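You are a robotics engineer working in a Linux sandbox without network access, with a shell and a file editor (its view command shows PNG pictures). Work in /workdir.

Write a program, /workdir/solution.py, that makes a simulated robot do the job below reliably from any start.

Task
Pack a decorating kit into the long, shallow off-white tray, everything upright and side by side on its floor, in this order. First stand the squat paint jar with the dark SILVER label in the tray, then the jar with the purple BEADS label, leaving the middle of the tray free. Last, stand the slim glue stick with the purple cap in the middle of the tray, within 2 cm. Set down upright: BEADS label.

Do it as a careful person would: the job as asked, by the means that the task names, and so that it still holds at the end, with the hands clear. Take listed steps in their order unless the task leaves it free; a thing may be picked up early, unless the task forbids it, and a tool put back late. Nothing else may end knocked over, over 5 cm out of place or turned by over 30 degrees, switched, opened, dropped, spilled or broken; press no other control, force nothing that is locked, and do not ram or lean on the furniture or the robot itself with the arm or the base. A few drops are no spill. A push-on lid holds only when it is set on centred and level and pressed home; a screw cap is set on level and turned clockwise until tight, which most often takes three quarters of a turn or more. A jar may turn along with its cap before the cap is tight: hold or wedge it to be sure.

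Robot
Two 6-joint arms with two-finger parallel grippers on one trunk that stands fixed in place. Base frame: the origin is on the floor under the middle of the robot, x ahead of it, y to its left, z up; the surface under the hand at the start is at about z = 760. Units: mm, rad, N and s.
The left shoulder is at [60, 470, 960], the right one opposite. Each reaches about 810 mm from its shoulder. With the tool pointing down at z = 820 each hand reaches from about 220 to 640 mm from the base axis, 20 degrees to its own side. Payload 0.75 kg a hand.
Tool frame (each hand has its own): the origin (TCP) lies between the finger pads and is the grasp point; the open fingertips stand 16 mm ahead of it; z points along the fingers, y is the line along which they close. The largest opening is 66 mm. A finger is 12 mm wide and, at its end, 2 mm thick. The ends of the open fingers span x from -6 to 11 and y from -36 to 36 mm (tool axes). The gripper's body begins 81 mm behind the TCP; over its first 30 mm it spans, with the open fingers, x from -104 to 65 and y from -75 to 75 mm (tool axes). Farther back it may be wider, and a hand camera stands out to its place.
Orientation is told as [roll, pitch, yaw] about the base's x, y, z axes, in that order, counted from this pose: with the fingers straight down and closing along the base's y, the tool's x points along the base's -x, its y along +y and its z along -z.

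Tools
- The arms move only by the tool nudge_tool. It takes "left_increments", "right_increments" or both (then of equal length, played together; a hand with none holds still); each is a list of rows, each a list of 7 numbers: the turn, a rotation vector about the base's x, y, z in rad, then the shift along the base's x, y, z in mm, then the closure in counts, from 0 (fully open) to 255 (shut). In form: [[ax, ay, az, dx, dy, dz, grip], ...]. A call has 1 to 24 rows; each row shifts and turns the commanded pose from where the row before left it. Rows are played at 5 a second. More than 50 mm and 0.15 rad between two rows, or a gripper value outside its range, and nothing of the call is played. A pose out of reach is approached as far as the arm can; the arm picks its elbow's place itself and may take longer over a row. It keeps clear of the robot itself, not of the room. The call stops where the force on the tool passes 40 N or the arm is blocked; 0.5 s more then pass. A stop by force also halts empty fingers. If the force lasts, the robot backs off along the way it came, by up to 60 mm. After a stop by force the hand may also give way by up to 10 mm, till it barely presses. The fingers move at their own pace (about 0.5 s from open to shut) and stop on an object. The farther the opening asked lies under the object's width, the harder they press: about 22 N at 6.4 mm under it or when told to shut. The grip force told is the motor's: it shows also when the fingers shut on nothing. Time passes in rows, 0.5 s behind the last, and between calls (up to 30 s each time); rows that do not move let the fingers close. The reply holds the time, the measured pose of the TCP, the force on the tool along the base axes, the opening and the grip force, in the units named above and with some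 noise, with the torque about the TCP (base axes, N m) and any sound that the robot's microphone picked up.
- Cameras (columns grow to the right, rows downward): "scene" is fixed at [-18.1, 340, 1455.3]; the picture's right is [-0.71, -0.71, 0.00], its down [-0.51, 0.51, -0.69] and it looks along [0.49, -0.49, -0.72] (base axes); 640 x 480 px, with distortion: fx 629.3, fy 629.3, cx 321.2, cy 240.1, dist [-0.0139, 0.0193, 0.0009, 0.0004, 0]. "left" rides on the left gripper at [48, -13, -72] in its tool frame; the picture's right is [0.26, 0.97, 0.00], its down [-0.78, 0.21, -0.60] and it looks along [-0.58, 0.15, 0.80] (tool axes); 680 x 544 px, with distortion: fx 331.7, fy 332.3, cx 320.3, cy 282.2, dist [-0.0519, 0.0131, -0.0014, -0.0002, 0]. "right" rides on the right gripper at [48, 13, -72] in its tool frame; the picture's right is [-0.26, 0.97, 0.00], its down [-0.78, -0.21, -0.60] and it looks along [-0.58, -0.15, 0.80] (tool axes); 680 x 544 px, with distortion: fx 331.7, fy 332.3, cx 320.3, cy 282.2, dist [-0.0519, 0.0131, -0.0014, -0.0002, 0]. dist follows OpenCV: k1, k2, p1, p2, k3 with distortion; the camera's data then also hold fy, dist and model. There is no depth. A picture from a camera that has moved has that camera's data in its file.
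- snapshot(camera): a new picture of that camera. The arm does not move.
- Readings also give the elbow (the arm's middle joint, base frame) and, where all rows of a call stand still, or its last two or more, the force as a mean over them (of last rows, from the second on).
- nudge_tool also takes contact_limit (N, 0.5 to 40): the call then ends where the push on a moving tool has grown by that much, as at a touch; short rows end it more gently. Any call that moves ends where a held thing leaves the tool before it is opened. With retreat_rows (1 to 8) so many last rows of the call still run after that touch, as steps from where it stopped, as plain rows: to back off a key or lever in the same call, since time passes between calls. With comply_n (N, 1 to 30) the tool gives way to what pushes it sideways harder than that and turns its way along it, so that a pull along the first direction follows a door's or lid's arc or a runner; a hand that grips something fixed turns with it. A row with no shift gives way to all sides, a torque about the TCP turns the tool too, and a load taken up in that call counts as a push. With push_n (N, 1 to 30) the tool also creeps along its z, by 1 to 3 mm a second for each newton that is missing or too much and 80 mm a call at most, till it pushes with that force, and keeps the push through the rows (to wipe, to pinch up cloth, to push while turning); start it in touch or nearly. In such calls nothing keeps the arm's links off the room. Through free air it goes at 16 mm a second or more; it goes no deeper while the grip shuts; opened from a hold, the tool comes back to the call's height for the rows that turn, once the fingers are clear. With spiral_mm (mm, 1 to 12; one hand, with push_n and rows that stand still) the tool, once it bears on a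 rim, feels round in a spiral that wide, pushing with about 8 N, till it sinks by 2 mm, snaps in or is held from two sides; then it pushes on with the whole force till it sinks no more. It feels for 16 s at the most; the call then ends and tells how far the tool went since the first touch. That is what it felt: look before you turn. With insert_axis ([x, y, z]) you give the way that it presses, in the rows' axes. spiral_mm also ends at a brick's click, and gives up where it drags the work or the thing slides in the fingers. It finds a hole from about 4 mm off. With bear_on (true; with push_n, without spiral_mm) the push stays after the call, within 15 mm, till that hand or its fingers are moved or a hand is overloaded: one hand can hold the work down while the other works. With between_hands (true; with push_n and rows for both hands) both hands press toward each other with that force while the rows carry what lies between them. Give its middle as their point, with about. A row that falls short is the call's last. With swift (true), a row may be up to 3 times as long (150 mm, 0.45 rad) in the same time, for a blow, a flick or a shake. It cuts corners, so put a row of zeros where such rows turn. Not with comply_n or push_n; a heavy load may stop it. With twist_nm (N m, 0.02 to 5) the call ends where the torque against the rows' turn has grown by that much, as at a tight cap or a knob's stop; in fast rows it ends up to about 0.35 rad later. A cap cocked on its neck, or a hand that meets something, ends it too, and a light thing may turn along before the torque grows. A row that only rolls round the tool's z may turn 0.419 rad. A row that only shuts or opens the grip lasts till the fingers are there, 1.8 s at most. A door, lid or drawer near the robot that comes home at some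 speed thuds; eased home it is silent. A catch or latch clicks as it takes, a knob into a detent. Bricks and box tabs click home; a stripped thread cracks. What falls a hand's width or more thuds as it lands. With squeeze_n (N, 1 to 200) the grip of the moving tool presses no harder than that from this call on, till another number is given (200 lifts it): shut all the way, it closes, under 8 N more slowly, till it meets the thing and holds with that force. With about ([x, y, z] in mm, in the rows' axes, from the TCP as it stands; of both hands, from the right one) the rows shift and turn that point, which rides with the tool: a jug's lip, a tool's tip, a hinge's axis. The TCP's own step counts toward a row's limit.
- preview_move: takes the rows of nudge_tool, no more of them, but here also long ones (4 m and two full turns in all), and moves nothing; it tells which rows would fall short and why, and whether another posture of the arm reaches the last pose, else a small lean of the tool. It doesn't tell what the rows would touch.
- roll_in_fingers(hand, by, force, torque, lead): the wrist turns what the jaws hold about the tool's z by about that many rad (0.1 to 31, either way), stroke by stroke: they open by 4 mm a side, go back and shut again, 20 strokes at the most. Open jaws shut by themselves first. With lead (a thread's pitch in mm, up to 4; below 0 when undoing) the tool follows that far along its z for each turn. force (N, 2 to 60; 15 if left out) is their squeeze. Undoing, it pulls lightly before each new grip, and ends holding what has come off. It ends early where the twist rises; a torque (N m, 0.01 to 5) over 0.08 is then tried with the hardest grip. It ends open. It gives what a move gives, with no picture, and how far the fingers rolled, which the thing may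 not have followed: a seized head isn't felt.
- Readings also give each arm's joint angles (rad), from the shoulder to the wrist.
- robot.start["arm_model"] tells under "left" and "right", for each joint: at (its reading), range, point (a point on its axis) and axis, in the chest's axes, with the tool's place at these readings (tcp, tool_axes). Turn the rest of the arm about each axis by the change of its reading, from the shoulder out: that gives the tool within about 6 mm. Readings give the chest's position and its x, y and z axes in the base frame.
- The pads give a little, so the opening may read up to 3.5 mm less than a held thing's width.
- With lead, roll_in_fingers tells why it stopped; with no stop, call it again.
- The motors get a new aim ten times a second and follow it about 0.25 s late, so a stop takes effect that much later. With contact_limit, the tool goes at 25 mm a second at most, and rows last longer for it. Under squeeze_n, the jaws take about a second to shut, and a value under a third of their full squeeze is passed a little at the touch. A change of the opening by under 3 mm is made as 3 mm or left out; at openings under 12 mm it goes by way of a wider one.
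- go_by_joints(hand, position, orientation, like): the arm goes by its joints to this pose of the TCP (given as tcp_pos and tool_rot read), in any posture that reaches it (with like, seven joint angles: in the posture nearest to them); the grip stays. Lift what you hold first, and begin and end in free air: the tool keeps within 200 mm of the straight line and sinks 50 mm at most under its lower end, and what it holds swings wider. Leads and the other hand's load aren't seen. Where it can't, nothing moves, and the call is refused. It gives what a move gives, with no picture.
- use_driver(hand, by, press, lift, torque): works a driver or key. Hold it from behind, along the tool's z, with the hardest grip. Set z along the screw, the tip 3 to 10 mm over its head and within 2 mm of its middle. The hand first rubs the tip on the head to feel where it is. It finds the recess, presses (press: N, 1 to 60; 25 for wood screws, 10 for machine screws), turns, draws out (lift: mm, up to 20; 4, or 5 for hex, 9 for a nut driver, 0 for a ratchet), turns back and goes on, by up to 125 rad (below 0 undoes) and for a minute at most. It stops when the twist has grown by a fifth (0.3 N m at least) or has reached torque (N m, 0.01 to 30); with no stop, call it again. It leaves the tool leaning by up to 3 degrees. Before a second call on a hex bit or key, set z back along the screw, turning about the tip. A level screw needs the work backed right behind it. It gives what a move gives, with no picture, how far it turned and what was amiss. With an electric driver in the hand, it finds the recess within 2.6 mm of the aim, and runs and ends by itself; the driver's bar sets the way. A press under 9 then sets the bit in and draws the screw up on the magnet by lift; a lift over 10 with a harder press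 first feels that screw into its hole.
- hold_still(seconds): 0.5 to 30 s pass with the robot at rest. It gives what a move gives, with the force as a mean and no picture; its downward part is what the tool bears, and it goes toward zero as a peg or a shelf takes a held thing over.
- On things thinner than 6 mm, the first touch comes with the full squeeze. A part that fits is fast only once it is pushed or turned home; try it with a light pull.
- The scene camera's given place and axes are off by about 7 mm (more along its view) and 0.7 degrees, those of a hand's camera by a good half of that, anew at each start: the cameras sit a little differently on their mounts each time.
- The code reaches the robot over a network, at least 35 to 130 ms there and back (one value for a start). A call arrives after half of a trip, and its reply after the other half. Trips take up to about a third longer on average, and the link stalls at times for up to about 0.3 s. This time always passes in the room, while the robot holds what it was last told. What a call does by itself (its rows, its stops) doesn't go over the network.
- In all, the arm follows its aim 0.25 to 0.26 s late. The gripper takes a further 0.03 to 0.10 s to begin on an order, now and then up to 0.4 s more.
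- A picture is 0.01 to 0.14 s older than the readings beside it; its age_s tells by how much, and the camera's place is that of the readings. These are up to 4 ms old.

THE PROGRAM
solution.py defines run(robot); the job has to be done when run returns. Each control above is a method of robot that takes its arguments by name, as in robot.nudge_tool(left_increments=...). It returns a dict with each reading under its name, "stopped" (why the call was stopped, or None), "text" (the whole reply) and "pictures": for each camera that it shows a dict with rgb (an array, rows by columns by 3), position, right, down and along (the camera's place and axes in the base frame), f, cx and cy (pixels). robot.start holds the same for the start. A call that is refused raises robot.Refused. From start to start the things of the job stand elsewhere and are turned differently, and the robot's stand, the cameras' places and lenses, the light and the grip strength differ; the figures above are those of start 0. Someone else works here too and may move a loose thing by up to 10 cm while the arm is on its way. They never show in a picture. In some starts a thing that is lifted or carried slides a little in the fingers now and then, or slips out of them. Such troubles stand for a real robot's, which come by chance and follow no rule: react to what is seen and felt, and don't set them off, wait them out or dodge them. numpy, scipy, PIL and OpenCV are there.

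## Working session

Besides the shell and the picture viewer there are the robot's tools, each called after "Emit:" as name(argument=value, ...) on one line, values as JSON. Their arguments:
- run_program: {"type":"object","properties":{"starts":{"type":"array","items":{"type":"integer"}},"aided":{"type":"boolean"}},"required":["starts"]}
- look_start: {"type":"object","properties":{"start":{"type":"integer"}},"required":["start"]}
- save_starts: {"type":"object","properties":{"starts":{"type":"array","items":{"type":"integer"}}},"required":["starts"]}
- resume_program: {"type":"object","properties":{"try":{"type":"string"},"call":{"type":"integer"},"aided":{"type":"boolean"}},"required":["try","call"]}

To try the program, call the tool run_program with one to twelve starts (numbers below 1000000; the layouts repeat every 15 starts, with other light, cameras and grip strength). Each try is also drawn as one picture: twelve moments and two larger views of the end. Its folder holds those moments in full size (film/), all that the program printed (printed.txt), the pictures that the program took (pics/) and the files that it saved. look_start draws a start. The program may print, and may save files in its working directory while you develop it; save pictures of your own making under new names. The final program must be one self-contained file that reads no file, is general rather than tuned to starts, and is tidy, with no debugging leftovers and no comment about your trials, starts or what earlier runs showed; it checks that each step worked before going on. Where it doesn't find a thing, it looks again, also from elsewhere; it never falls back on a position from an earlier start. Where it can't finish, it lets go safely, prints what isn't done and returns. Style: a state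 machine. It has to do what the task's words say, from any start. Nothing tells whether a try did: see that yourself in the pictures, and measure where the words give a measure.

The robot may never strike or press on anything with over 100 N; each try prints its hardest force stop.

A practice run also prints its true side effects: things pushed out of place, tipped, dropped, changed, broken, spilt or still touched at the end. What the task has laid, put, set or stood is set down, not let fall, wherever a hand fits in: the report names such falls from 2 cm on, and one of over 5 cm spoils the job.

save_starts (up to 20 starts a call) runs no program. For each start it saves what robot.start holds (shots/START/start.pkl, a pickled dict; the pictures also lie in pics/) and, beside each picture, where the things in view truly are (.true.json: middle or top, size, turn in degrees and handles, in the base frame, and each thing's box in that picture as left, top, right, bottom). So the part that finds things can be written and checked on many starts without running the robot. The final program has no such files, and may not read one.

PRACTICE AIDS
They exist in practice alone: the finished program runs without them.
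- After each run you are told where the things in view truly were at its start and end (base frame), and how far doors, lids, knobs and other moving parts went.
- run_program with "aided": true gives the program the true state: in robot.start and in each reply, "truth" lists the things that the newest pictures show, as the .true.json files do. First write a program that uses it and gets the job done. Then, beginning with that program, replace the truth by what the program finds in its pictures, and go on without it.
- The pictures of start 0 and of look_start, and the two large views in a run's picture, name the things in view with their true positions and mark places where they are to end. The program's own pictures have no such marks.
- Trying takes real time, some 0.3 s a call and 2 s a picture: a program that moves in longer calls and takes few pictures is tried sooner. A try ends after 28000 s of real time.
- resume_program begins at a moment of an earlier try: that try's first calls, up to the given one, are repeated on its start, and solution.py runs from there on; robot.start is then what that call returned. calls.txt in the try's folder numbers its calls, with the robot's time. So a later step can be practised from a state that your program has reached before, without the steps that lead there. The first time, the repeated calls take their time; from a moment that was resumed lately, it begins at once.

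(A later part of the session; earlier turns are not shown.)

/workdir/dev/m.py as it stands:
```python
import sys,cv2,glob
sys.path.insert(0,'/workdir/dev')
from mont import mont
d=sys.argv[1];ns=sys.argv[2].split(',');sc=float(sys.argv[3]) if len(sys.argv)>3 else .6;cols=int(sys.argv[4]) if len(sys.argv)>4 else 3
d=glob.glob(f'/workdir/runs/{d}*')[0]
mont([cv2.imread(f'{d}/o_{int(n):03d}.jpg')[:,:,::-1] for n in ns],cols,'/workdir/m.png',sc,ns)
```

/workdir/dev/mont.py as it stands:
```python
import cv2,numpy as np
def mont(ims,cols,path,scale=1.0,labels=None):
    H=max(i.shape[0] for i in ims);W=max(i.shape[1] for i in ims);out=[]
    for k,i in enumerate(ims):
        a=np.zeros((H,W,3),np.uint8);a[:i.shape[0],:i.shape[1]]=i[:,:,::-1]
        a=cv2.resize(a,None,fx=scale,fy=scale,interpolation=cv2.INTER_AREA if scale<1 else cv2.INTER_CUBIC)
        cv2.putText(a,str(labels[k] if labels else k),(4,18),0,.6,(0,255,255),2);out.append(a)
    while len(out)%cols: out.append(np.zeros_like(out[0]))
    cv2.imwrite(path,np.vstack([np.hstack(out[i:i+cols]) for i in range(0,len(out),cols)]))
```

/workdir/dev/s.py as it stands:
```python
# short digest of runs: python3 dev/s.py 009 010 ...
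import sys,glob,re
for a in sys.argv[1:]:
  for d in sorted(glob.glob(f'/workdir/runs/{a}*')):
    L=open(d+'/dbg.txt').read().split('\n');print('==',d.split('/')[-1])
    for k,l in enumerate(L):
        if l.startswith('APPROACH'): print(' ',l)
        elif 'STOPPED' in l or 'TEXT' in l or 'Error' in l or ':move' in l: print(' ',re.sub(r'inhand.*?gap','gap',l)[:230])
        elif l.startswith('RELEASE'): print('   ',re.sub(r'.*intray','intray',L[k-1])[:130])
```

```bash
cd /workdir && cat > dev/moves.py <<'E'
import sys,glob,pickle,numpy as np
for a in sys.argv[1:]:
  for d in sorted(glob.glob(f'/workdir/runs/{a}*')):
    L=pickle.load(open(d+'/log.pkl','rb'));last={};out=[]
    for k,(c,kw,r) in enumerate(L):
        for t in r.get('truth') or []:
            if 'foot_top_z' not in t or 'lid' in t['name']: continue
            p=np.array(t['centre']);n=t['name']
            if n in last and np.linalg.norm(p-last[n][1])>12 and t['foot_top_z'][0]<762 and last[n][2]<762: out.append((n,last[n][0],k,last[n][1].tolist(),p.tolist(),t['yaw'],t['tilt']))
            last[n]=(k,p,t['foot_top_z'][0])
    print(d.split('/')[-1],out)
E
python3 dev/moves.py 007 009; sed -n '/^CARRY silver/,/^APPROACH glue/p' runs/009_start1/dbg.txt | sed -e 's/inhand.*gap/gap/' | cut -c1-190 | grep -v " move "; python3 dev/m.py 009_start1 18,20,27,31,46,48 0.62
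```

```text
007_start0 []
009_start1 []
009_start2 []
009_start3 []
009_start4 []
009_start5 []
009_start6 []
009_start7 []
009_start8 []
CARRY silver 
   #19 look l s:seen(0.99/60/0) t:seen(0.90/46/1)  gap57.3 intray[ 56.1 152.3  39.5] tilt0.4  TRUE[ 57.5 151.7] z39 t0 tray[549.0, 83.0],69,t0
   #21 look l s:seen(0.87/53/0) t:seen(0.75/111/2)  gap57.3 intray[48.5  3.2 35.3] tilt0.9  TRUE[48.3  2.5] z35 t1 tray[549.0, 83.0],69,t0
LOWER silver 
   #23 look l s:seen(0.99/60/0) t:seen(0.68/80/3)  gap57.3 intray[46.1  0.8 14.9] tilt0.3  TRUE[46.8  0.8] z15 t0 tray[549.0, 83.0],69,t0
   #24 trim {0: np.float64(-3.3), 4: np.float64(-16.7)} got [  0   0   7  -7 -24   5]
   #25 look l s:seen(0.99/60/0) t:seen(0.80/95/0)  gap57.3 intray[46.8 -3.2 13.9] tilt1.2  TRUE[47.3 -3.3] z13 t2 tray[549.0, 83.0],69,t0
   #26 dip 25 got [ 0 10  7  0 -7  0]  gap57.3 intray[47.4 -0.8  5.8] tilt0.7
   #27 look l s:seen(0.78/47/3) t:move(0.96/50/0)  gap57.3 intray[84.   0.9  6.2] tilt1.2  TRUE[47.2  0.7] z4 t3 tray[551.0, 82.0],68,t0
RELEASE silver 
   #31 look l s:seen(0.75/38/0) t:seen(0.51/74/1)  gap66.0 intray[82.8  0.6  3.4] tilt0.3  TRUE[48.1  1.1] z2 t5 tray[551.0, 82.0],68,t0
PLAN silver 
APPROACH beads right c1.7 lean25 yaw45/46 end1
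   #34 look r b:seen(0.92/41/0) s:seen(0.00/0/0) g:seen(0.92/45/1) t:miss(0.36/22/0)  gap66.0 intray[-187.1   42.6    0. ] tilt0.0  TRUE[-223.3   40.3] z0 t0 tray[551.0, 82.0],68,t0
   #36 look r b:seen(0.84/46/1) g:seen(0.86/37/0) t:miss(0.45/21/0)  gap66.0 intray[-187.1   42.7    0. ] tilt0.0  TRUE[-223.3   40.3] z0 t0 tray[551.0, 82.0],68,t0
   #38 look r b:seen(0.79/51/2) t:miss(0.43/19/1)  gap66.0 intray[-187.1   42.8    0. ] tilt0.0  TRUE[-223.3   40.3] z0 t0 tray[551.0, 82.0],68,t0
GRASP beads 
   #40 look r b:seen(0.80/62/1)  gap66.0 intray[-187.1   42.6    0. ] tilt0.0  TRUE[-223.3   40.3] z0 t0 tray[551.0, 82.0],68,t0
   #42 look r b:seen(0.98/49/0)  gap50.7 intray[-187.3   43.3   -0.2] tilt0.4  TRUE[-223.3   40.3] z0 t0 tray[551.0, 82.0],68,t0
CARRY beads 
   #44 look r b:seen(0.99/50/0) g:seen(0.88/51/1)  gap50.7 intray[-187.8   44.6   40.4] tilt0.7  TRUE[-223.7   41.2] z40 t0 tray[551.0, 82.0],68,t0
   #46 look r b:seen(1.00/40/0) t:seen(0.60/41/1)  gap50.7 intray[-53.2  -0.3  34.6] tilt0.4  TRUE[-88.9  -1.4] z35 t0 tray[551.0, 82.0],68,t0
LOWER beads 
   #48 look r b:seen(1.00/40/0) t:move(0.98/47/0) s:seen(0.81/12/1)  gap50.7 intray[-87.6  -0.1  11. ] tilt0.2  TRUE[-88.  -1.] z12 t1 tray[551.0, 82.0],68,t0
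   #49 trim {0: np.float64(21.3), 4: np.float64(-138.2)} got [  25    3    7   -3 -131    2]
   #50 trim {0: np.float64(-4.0), 4: np.float64(-22.4)} got [ -4   0   0  -4 -31   1]
   #51 trim {0: np.float64(1.2), 4: np.float64(8.5)} got [ 2  0  8 -3  3  0]
   #52 look r b:seen(0.87/34/0) t:seen(0.54/40/5)  gap50.7 intray[-51.3  -1.4  20.2] tilt8.1  TRUE[-56.1  -0. ] z15 t9 tray[551.0, 82.0],68,t0
   #53 dip 31 got [-2 21  0  0  0  0]  gap50.7 intray[-55.4  -1.3   5.8] tilt6.9
   #54 look r b:seen(0.91/32/0) t:move(0.82/67/1)  gap50.7 intray[-52.8   0.3   6.4] tilt6.8  TRUE[-56.5   0.9] z1 t7 tray[550.0, 80.0],68,t0
RELEASE beads 
   #58 look r b:seen(0.97/25/0) s:seen(0.72/14/6) t:seen(0.91/72/8)  gap61.7 intray[-49.9  -2.6   4.1] tilt0.2  TRUE[-50.5  -3.1] z4 t0 tray[550.0, 80.0],68,t0
PLAN beads 
APPROACH glue left c5.4 lean25 yaw-57/-84 end1[ WARN:0@0.014] global loadsave.cpp:275 findDecoder imread_('/workdir/runs/009_start1/o_018.jpg'): can't open/read file: check file path/integrity
Traceback (most recent call last):
  File "/workdir/dev/m.py", line 6, in <module>
    mont([cv2.imread(f'{d}/o_{int(n):03d}.jpg')[:,:,::-1] for n in ns],cols,'/workdir/m.png',sc,ns)
          ~~~~~~~~~~~~~~~~~~~~~~~~~~~~~~~~~~~~~^^^^^^^^^^
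TypeError: 'NoneType' object is not subscriptable
```

```bash
cd /workdir && python3 dev/m.py 009_start1 21,25,27,31,46,48 0.62
```

```text
(no output)
```

View /workdir/m.png

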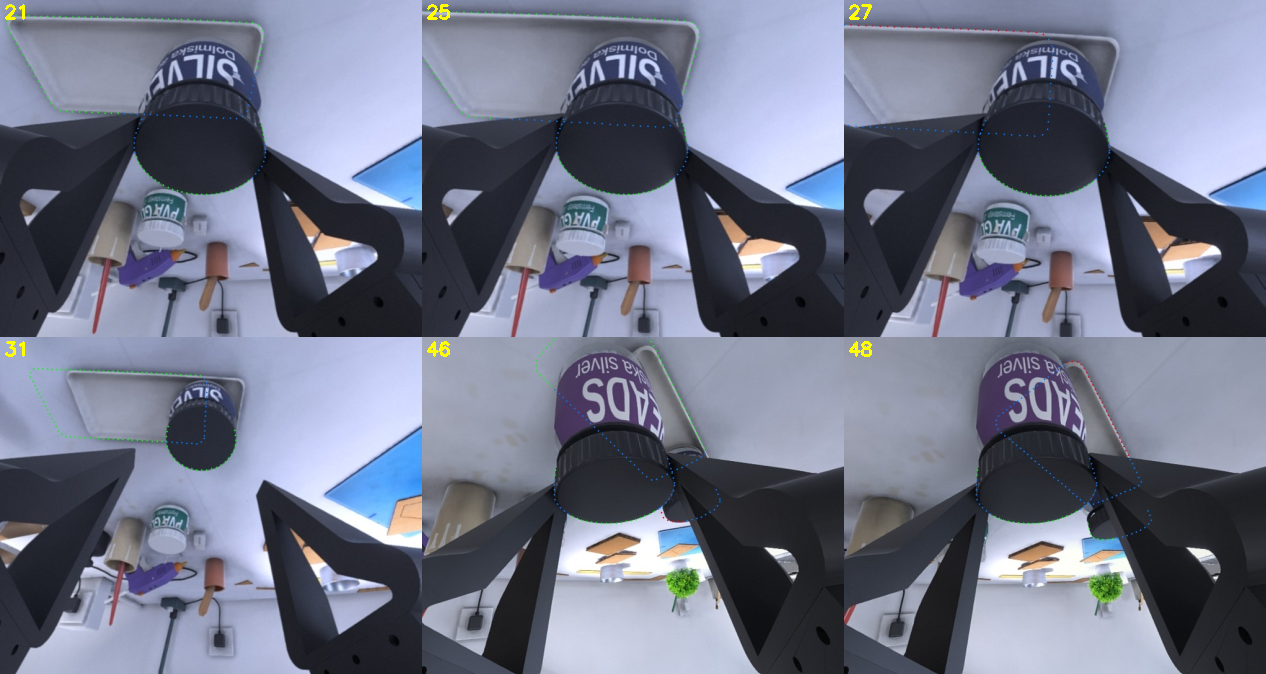

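```bash
cd /workdir
cat > dev/crops.py <<'E'
import json,cv2,numpy as np,pickle
from mont import mont
ims=[];lab=[]
for name in ['iron weight','silver paint jar','bead jar']:
  k=0
  for i in [27,38,12,2,39,24,4,17,19,21,26,29,31,33,34,36,23,8]:
    s=pickle.load(open(f'/workdir/shots/{i}/start.pkl','rb'))
    T={t['name']:t for t in json.load(open(f'/workdir/shots/{i}/pics/000_scene.true.json'))['things'] if 'centre' in t}
    if name in T and k<12:
        b=T[name]['box'];cx,cy=(b[0]+b[2])//2,(b[1]+b[3])//2
        im=np.pad(s['pictures']['scene']['rgb'],((50,50),(50,50),(0,0)))[int(cy)+5:int(cy)+95,int(cx)+10:int(cx)+90];ims.append(im);lab.append(i);k+=1
  while len(ims)%12: ims.append(np.zeros((90,80,3),np.uint8));lab.append('')
mont(ims,12,'/workdir/m.png',1.35,lab)
E
cd dev && python3 crops.py
```

```text
Traceback (most recent call last):
  File "/workdir/dev/crops.py", line 10, in <module>
    b=T[name]['box'];cx,cy=(b[0]+b[2])//2,(b[1]+b[3])//2
      ~~~~~~~^^^^^^^
KeyError: 'box'
```

View /workdir/m.png

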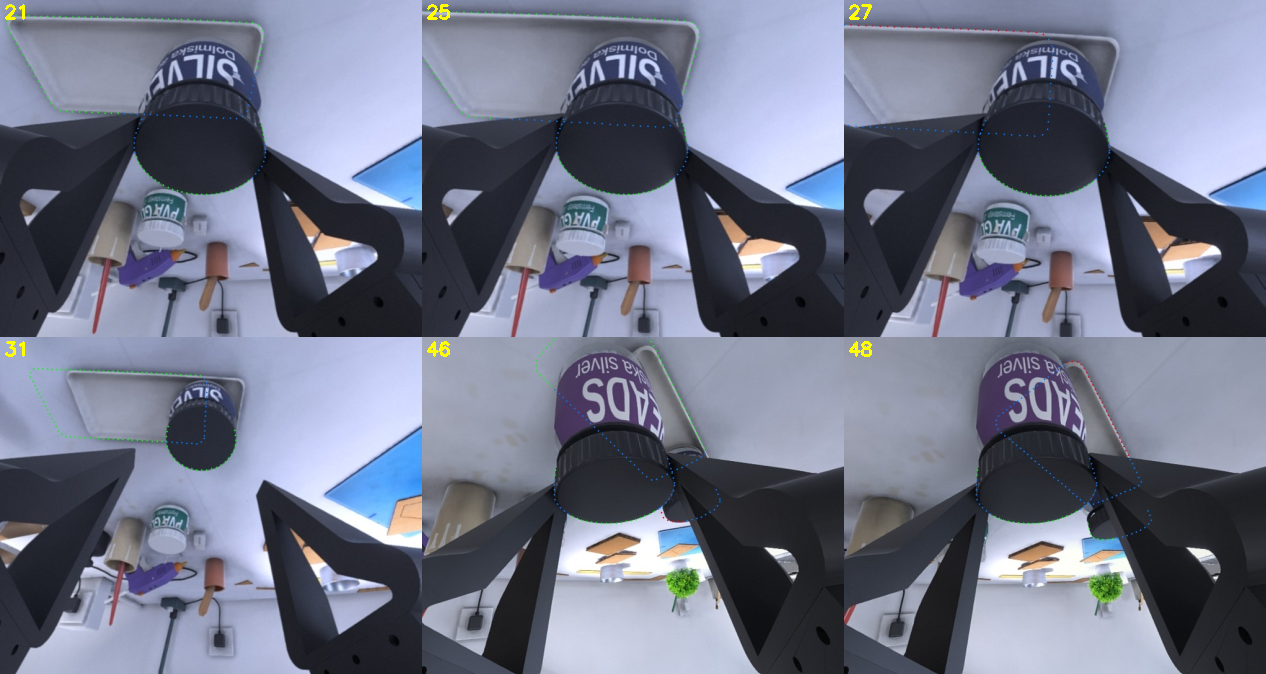

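```bash
cd /workdir/dev && python3 -c "
import json;t=json.load(open('/workdir/shots/27/pics/000_scene.true.json'))['things'][0];print(t)" && K=$(python3 -c "
import json;t=json.load(open('/workdir/shots/27/pics/000_scene.true.json'))['things'][0];print([k for k in t if 'box' in k or 'pix' in k][0])") && sed -i "s/\['box'\]/['$K']/" crops.py && python3 crops.py && cp ../m.png ../m2.png
```

```text
{'name': 'silver paint jar', 'centre': [430.0, 790.0, 790.0], 'size': [64.0, 64.0, 60.0], 'yaw': -90.0, 'tilt': 0, 'foot_top_z': [760.0, 820.0], 'box': [489, 233, 526, 267]}Traceback (most recent call last):
  File "/workdir/dev/crops.py", line 10, in <module>
    b=T[name]['box'];cx,cy=(b[0]+b[2])//2,(b[1]+b[3])//2
      ~~~~~~~^^^^^^^
KeyError: 'box'
```

View /workdir/m2.png

```text
The path /workdir/m2.png does not exist. Please provide a valid path.
```

```bash
cd /workdir/dev && sed -i "s/if name in T and k<12/if name in T and 'box' in T[name] and k<12/" crops.py && python3 crops.py && cp ../m.png ../m2.png
```

```text
(no output)
```

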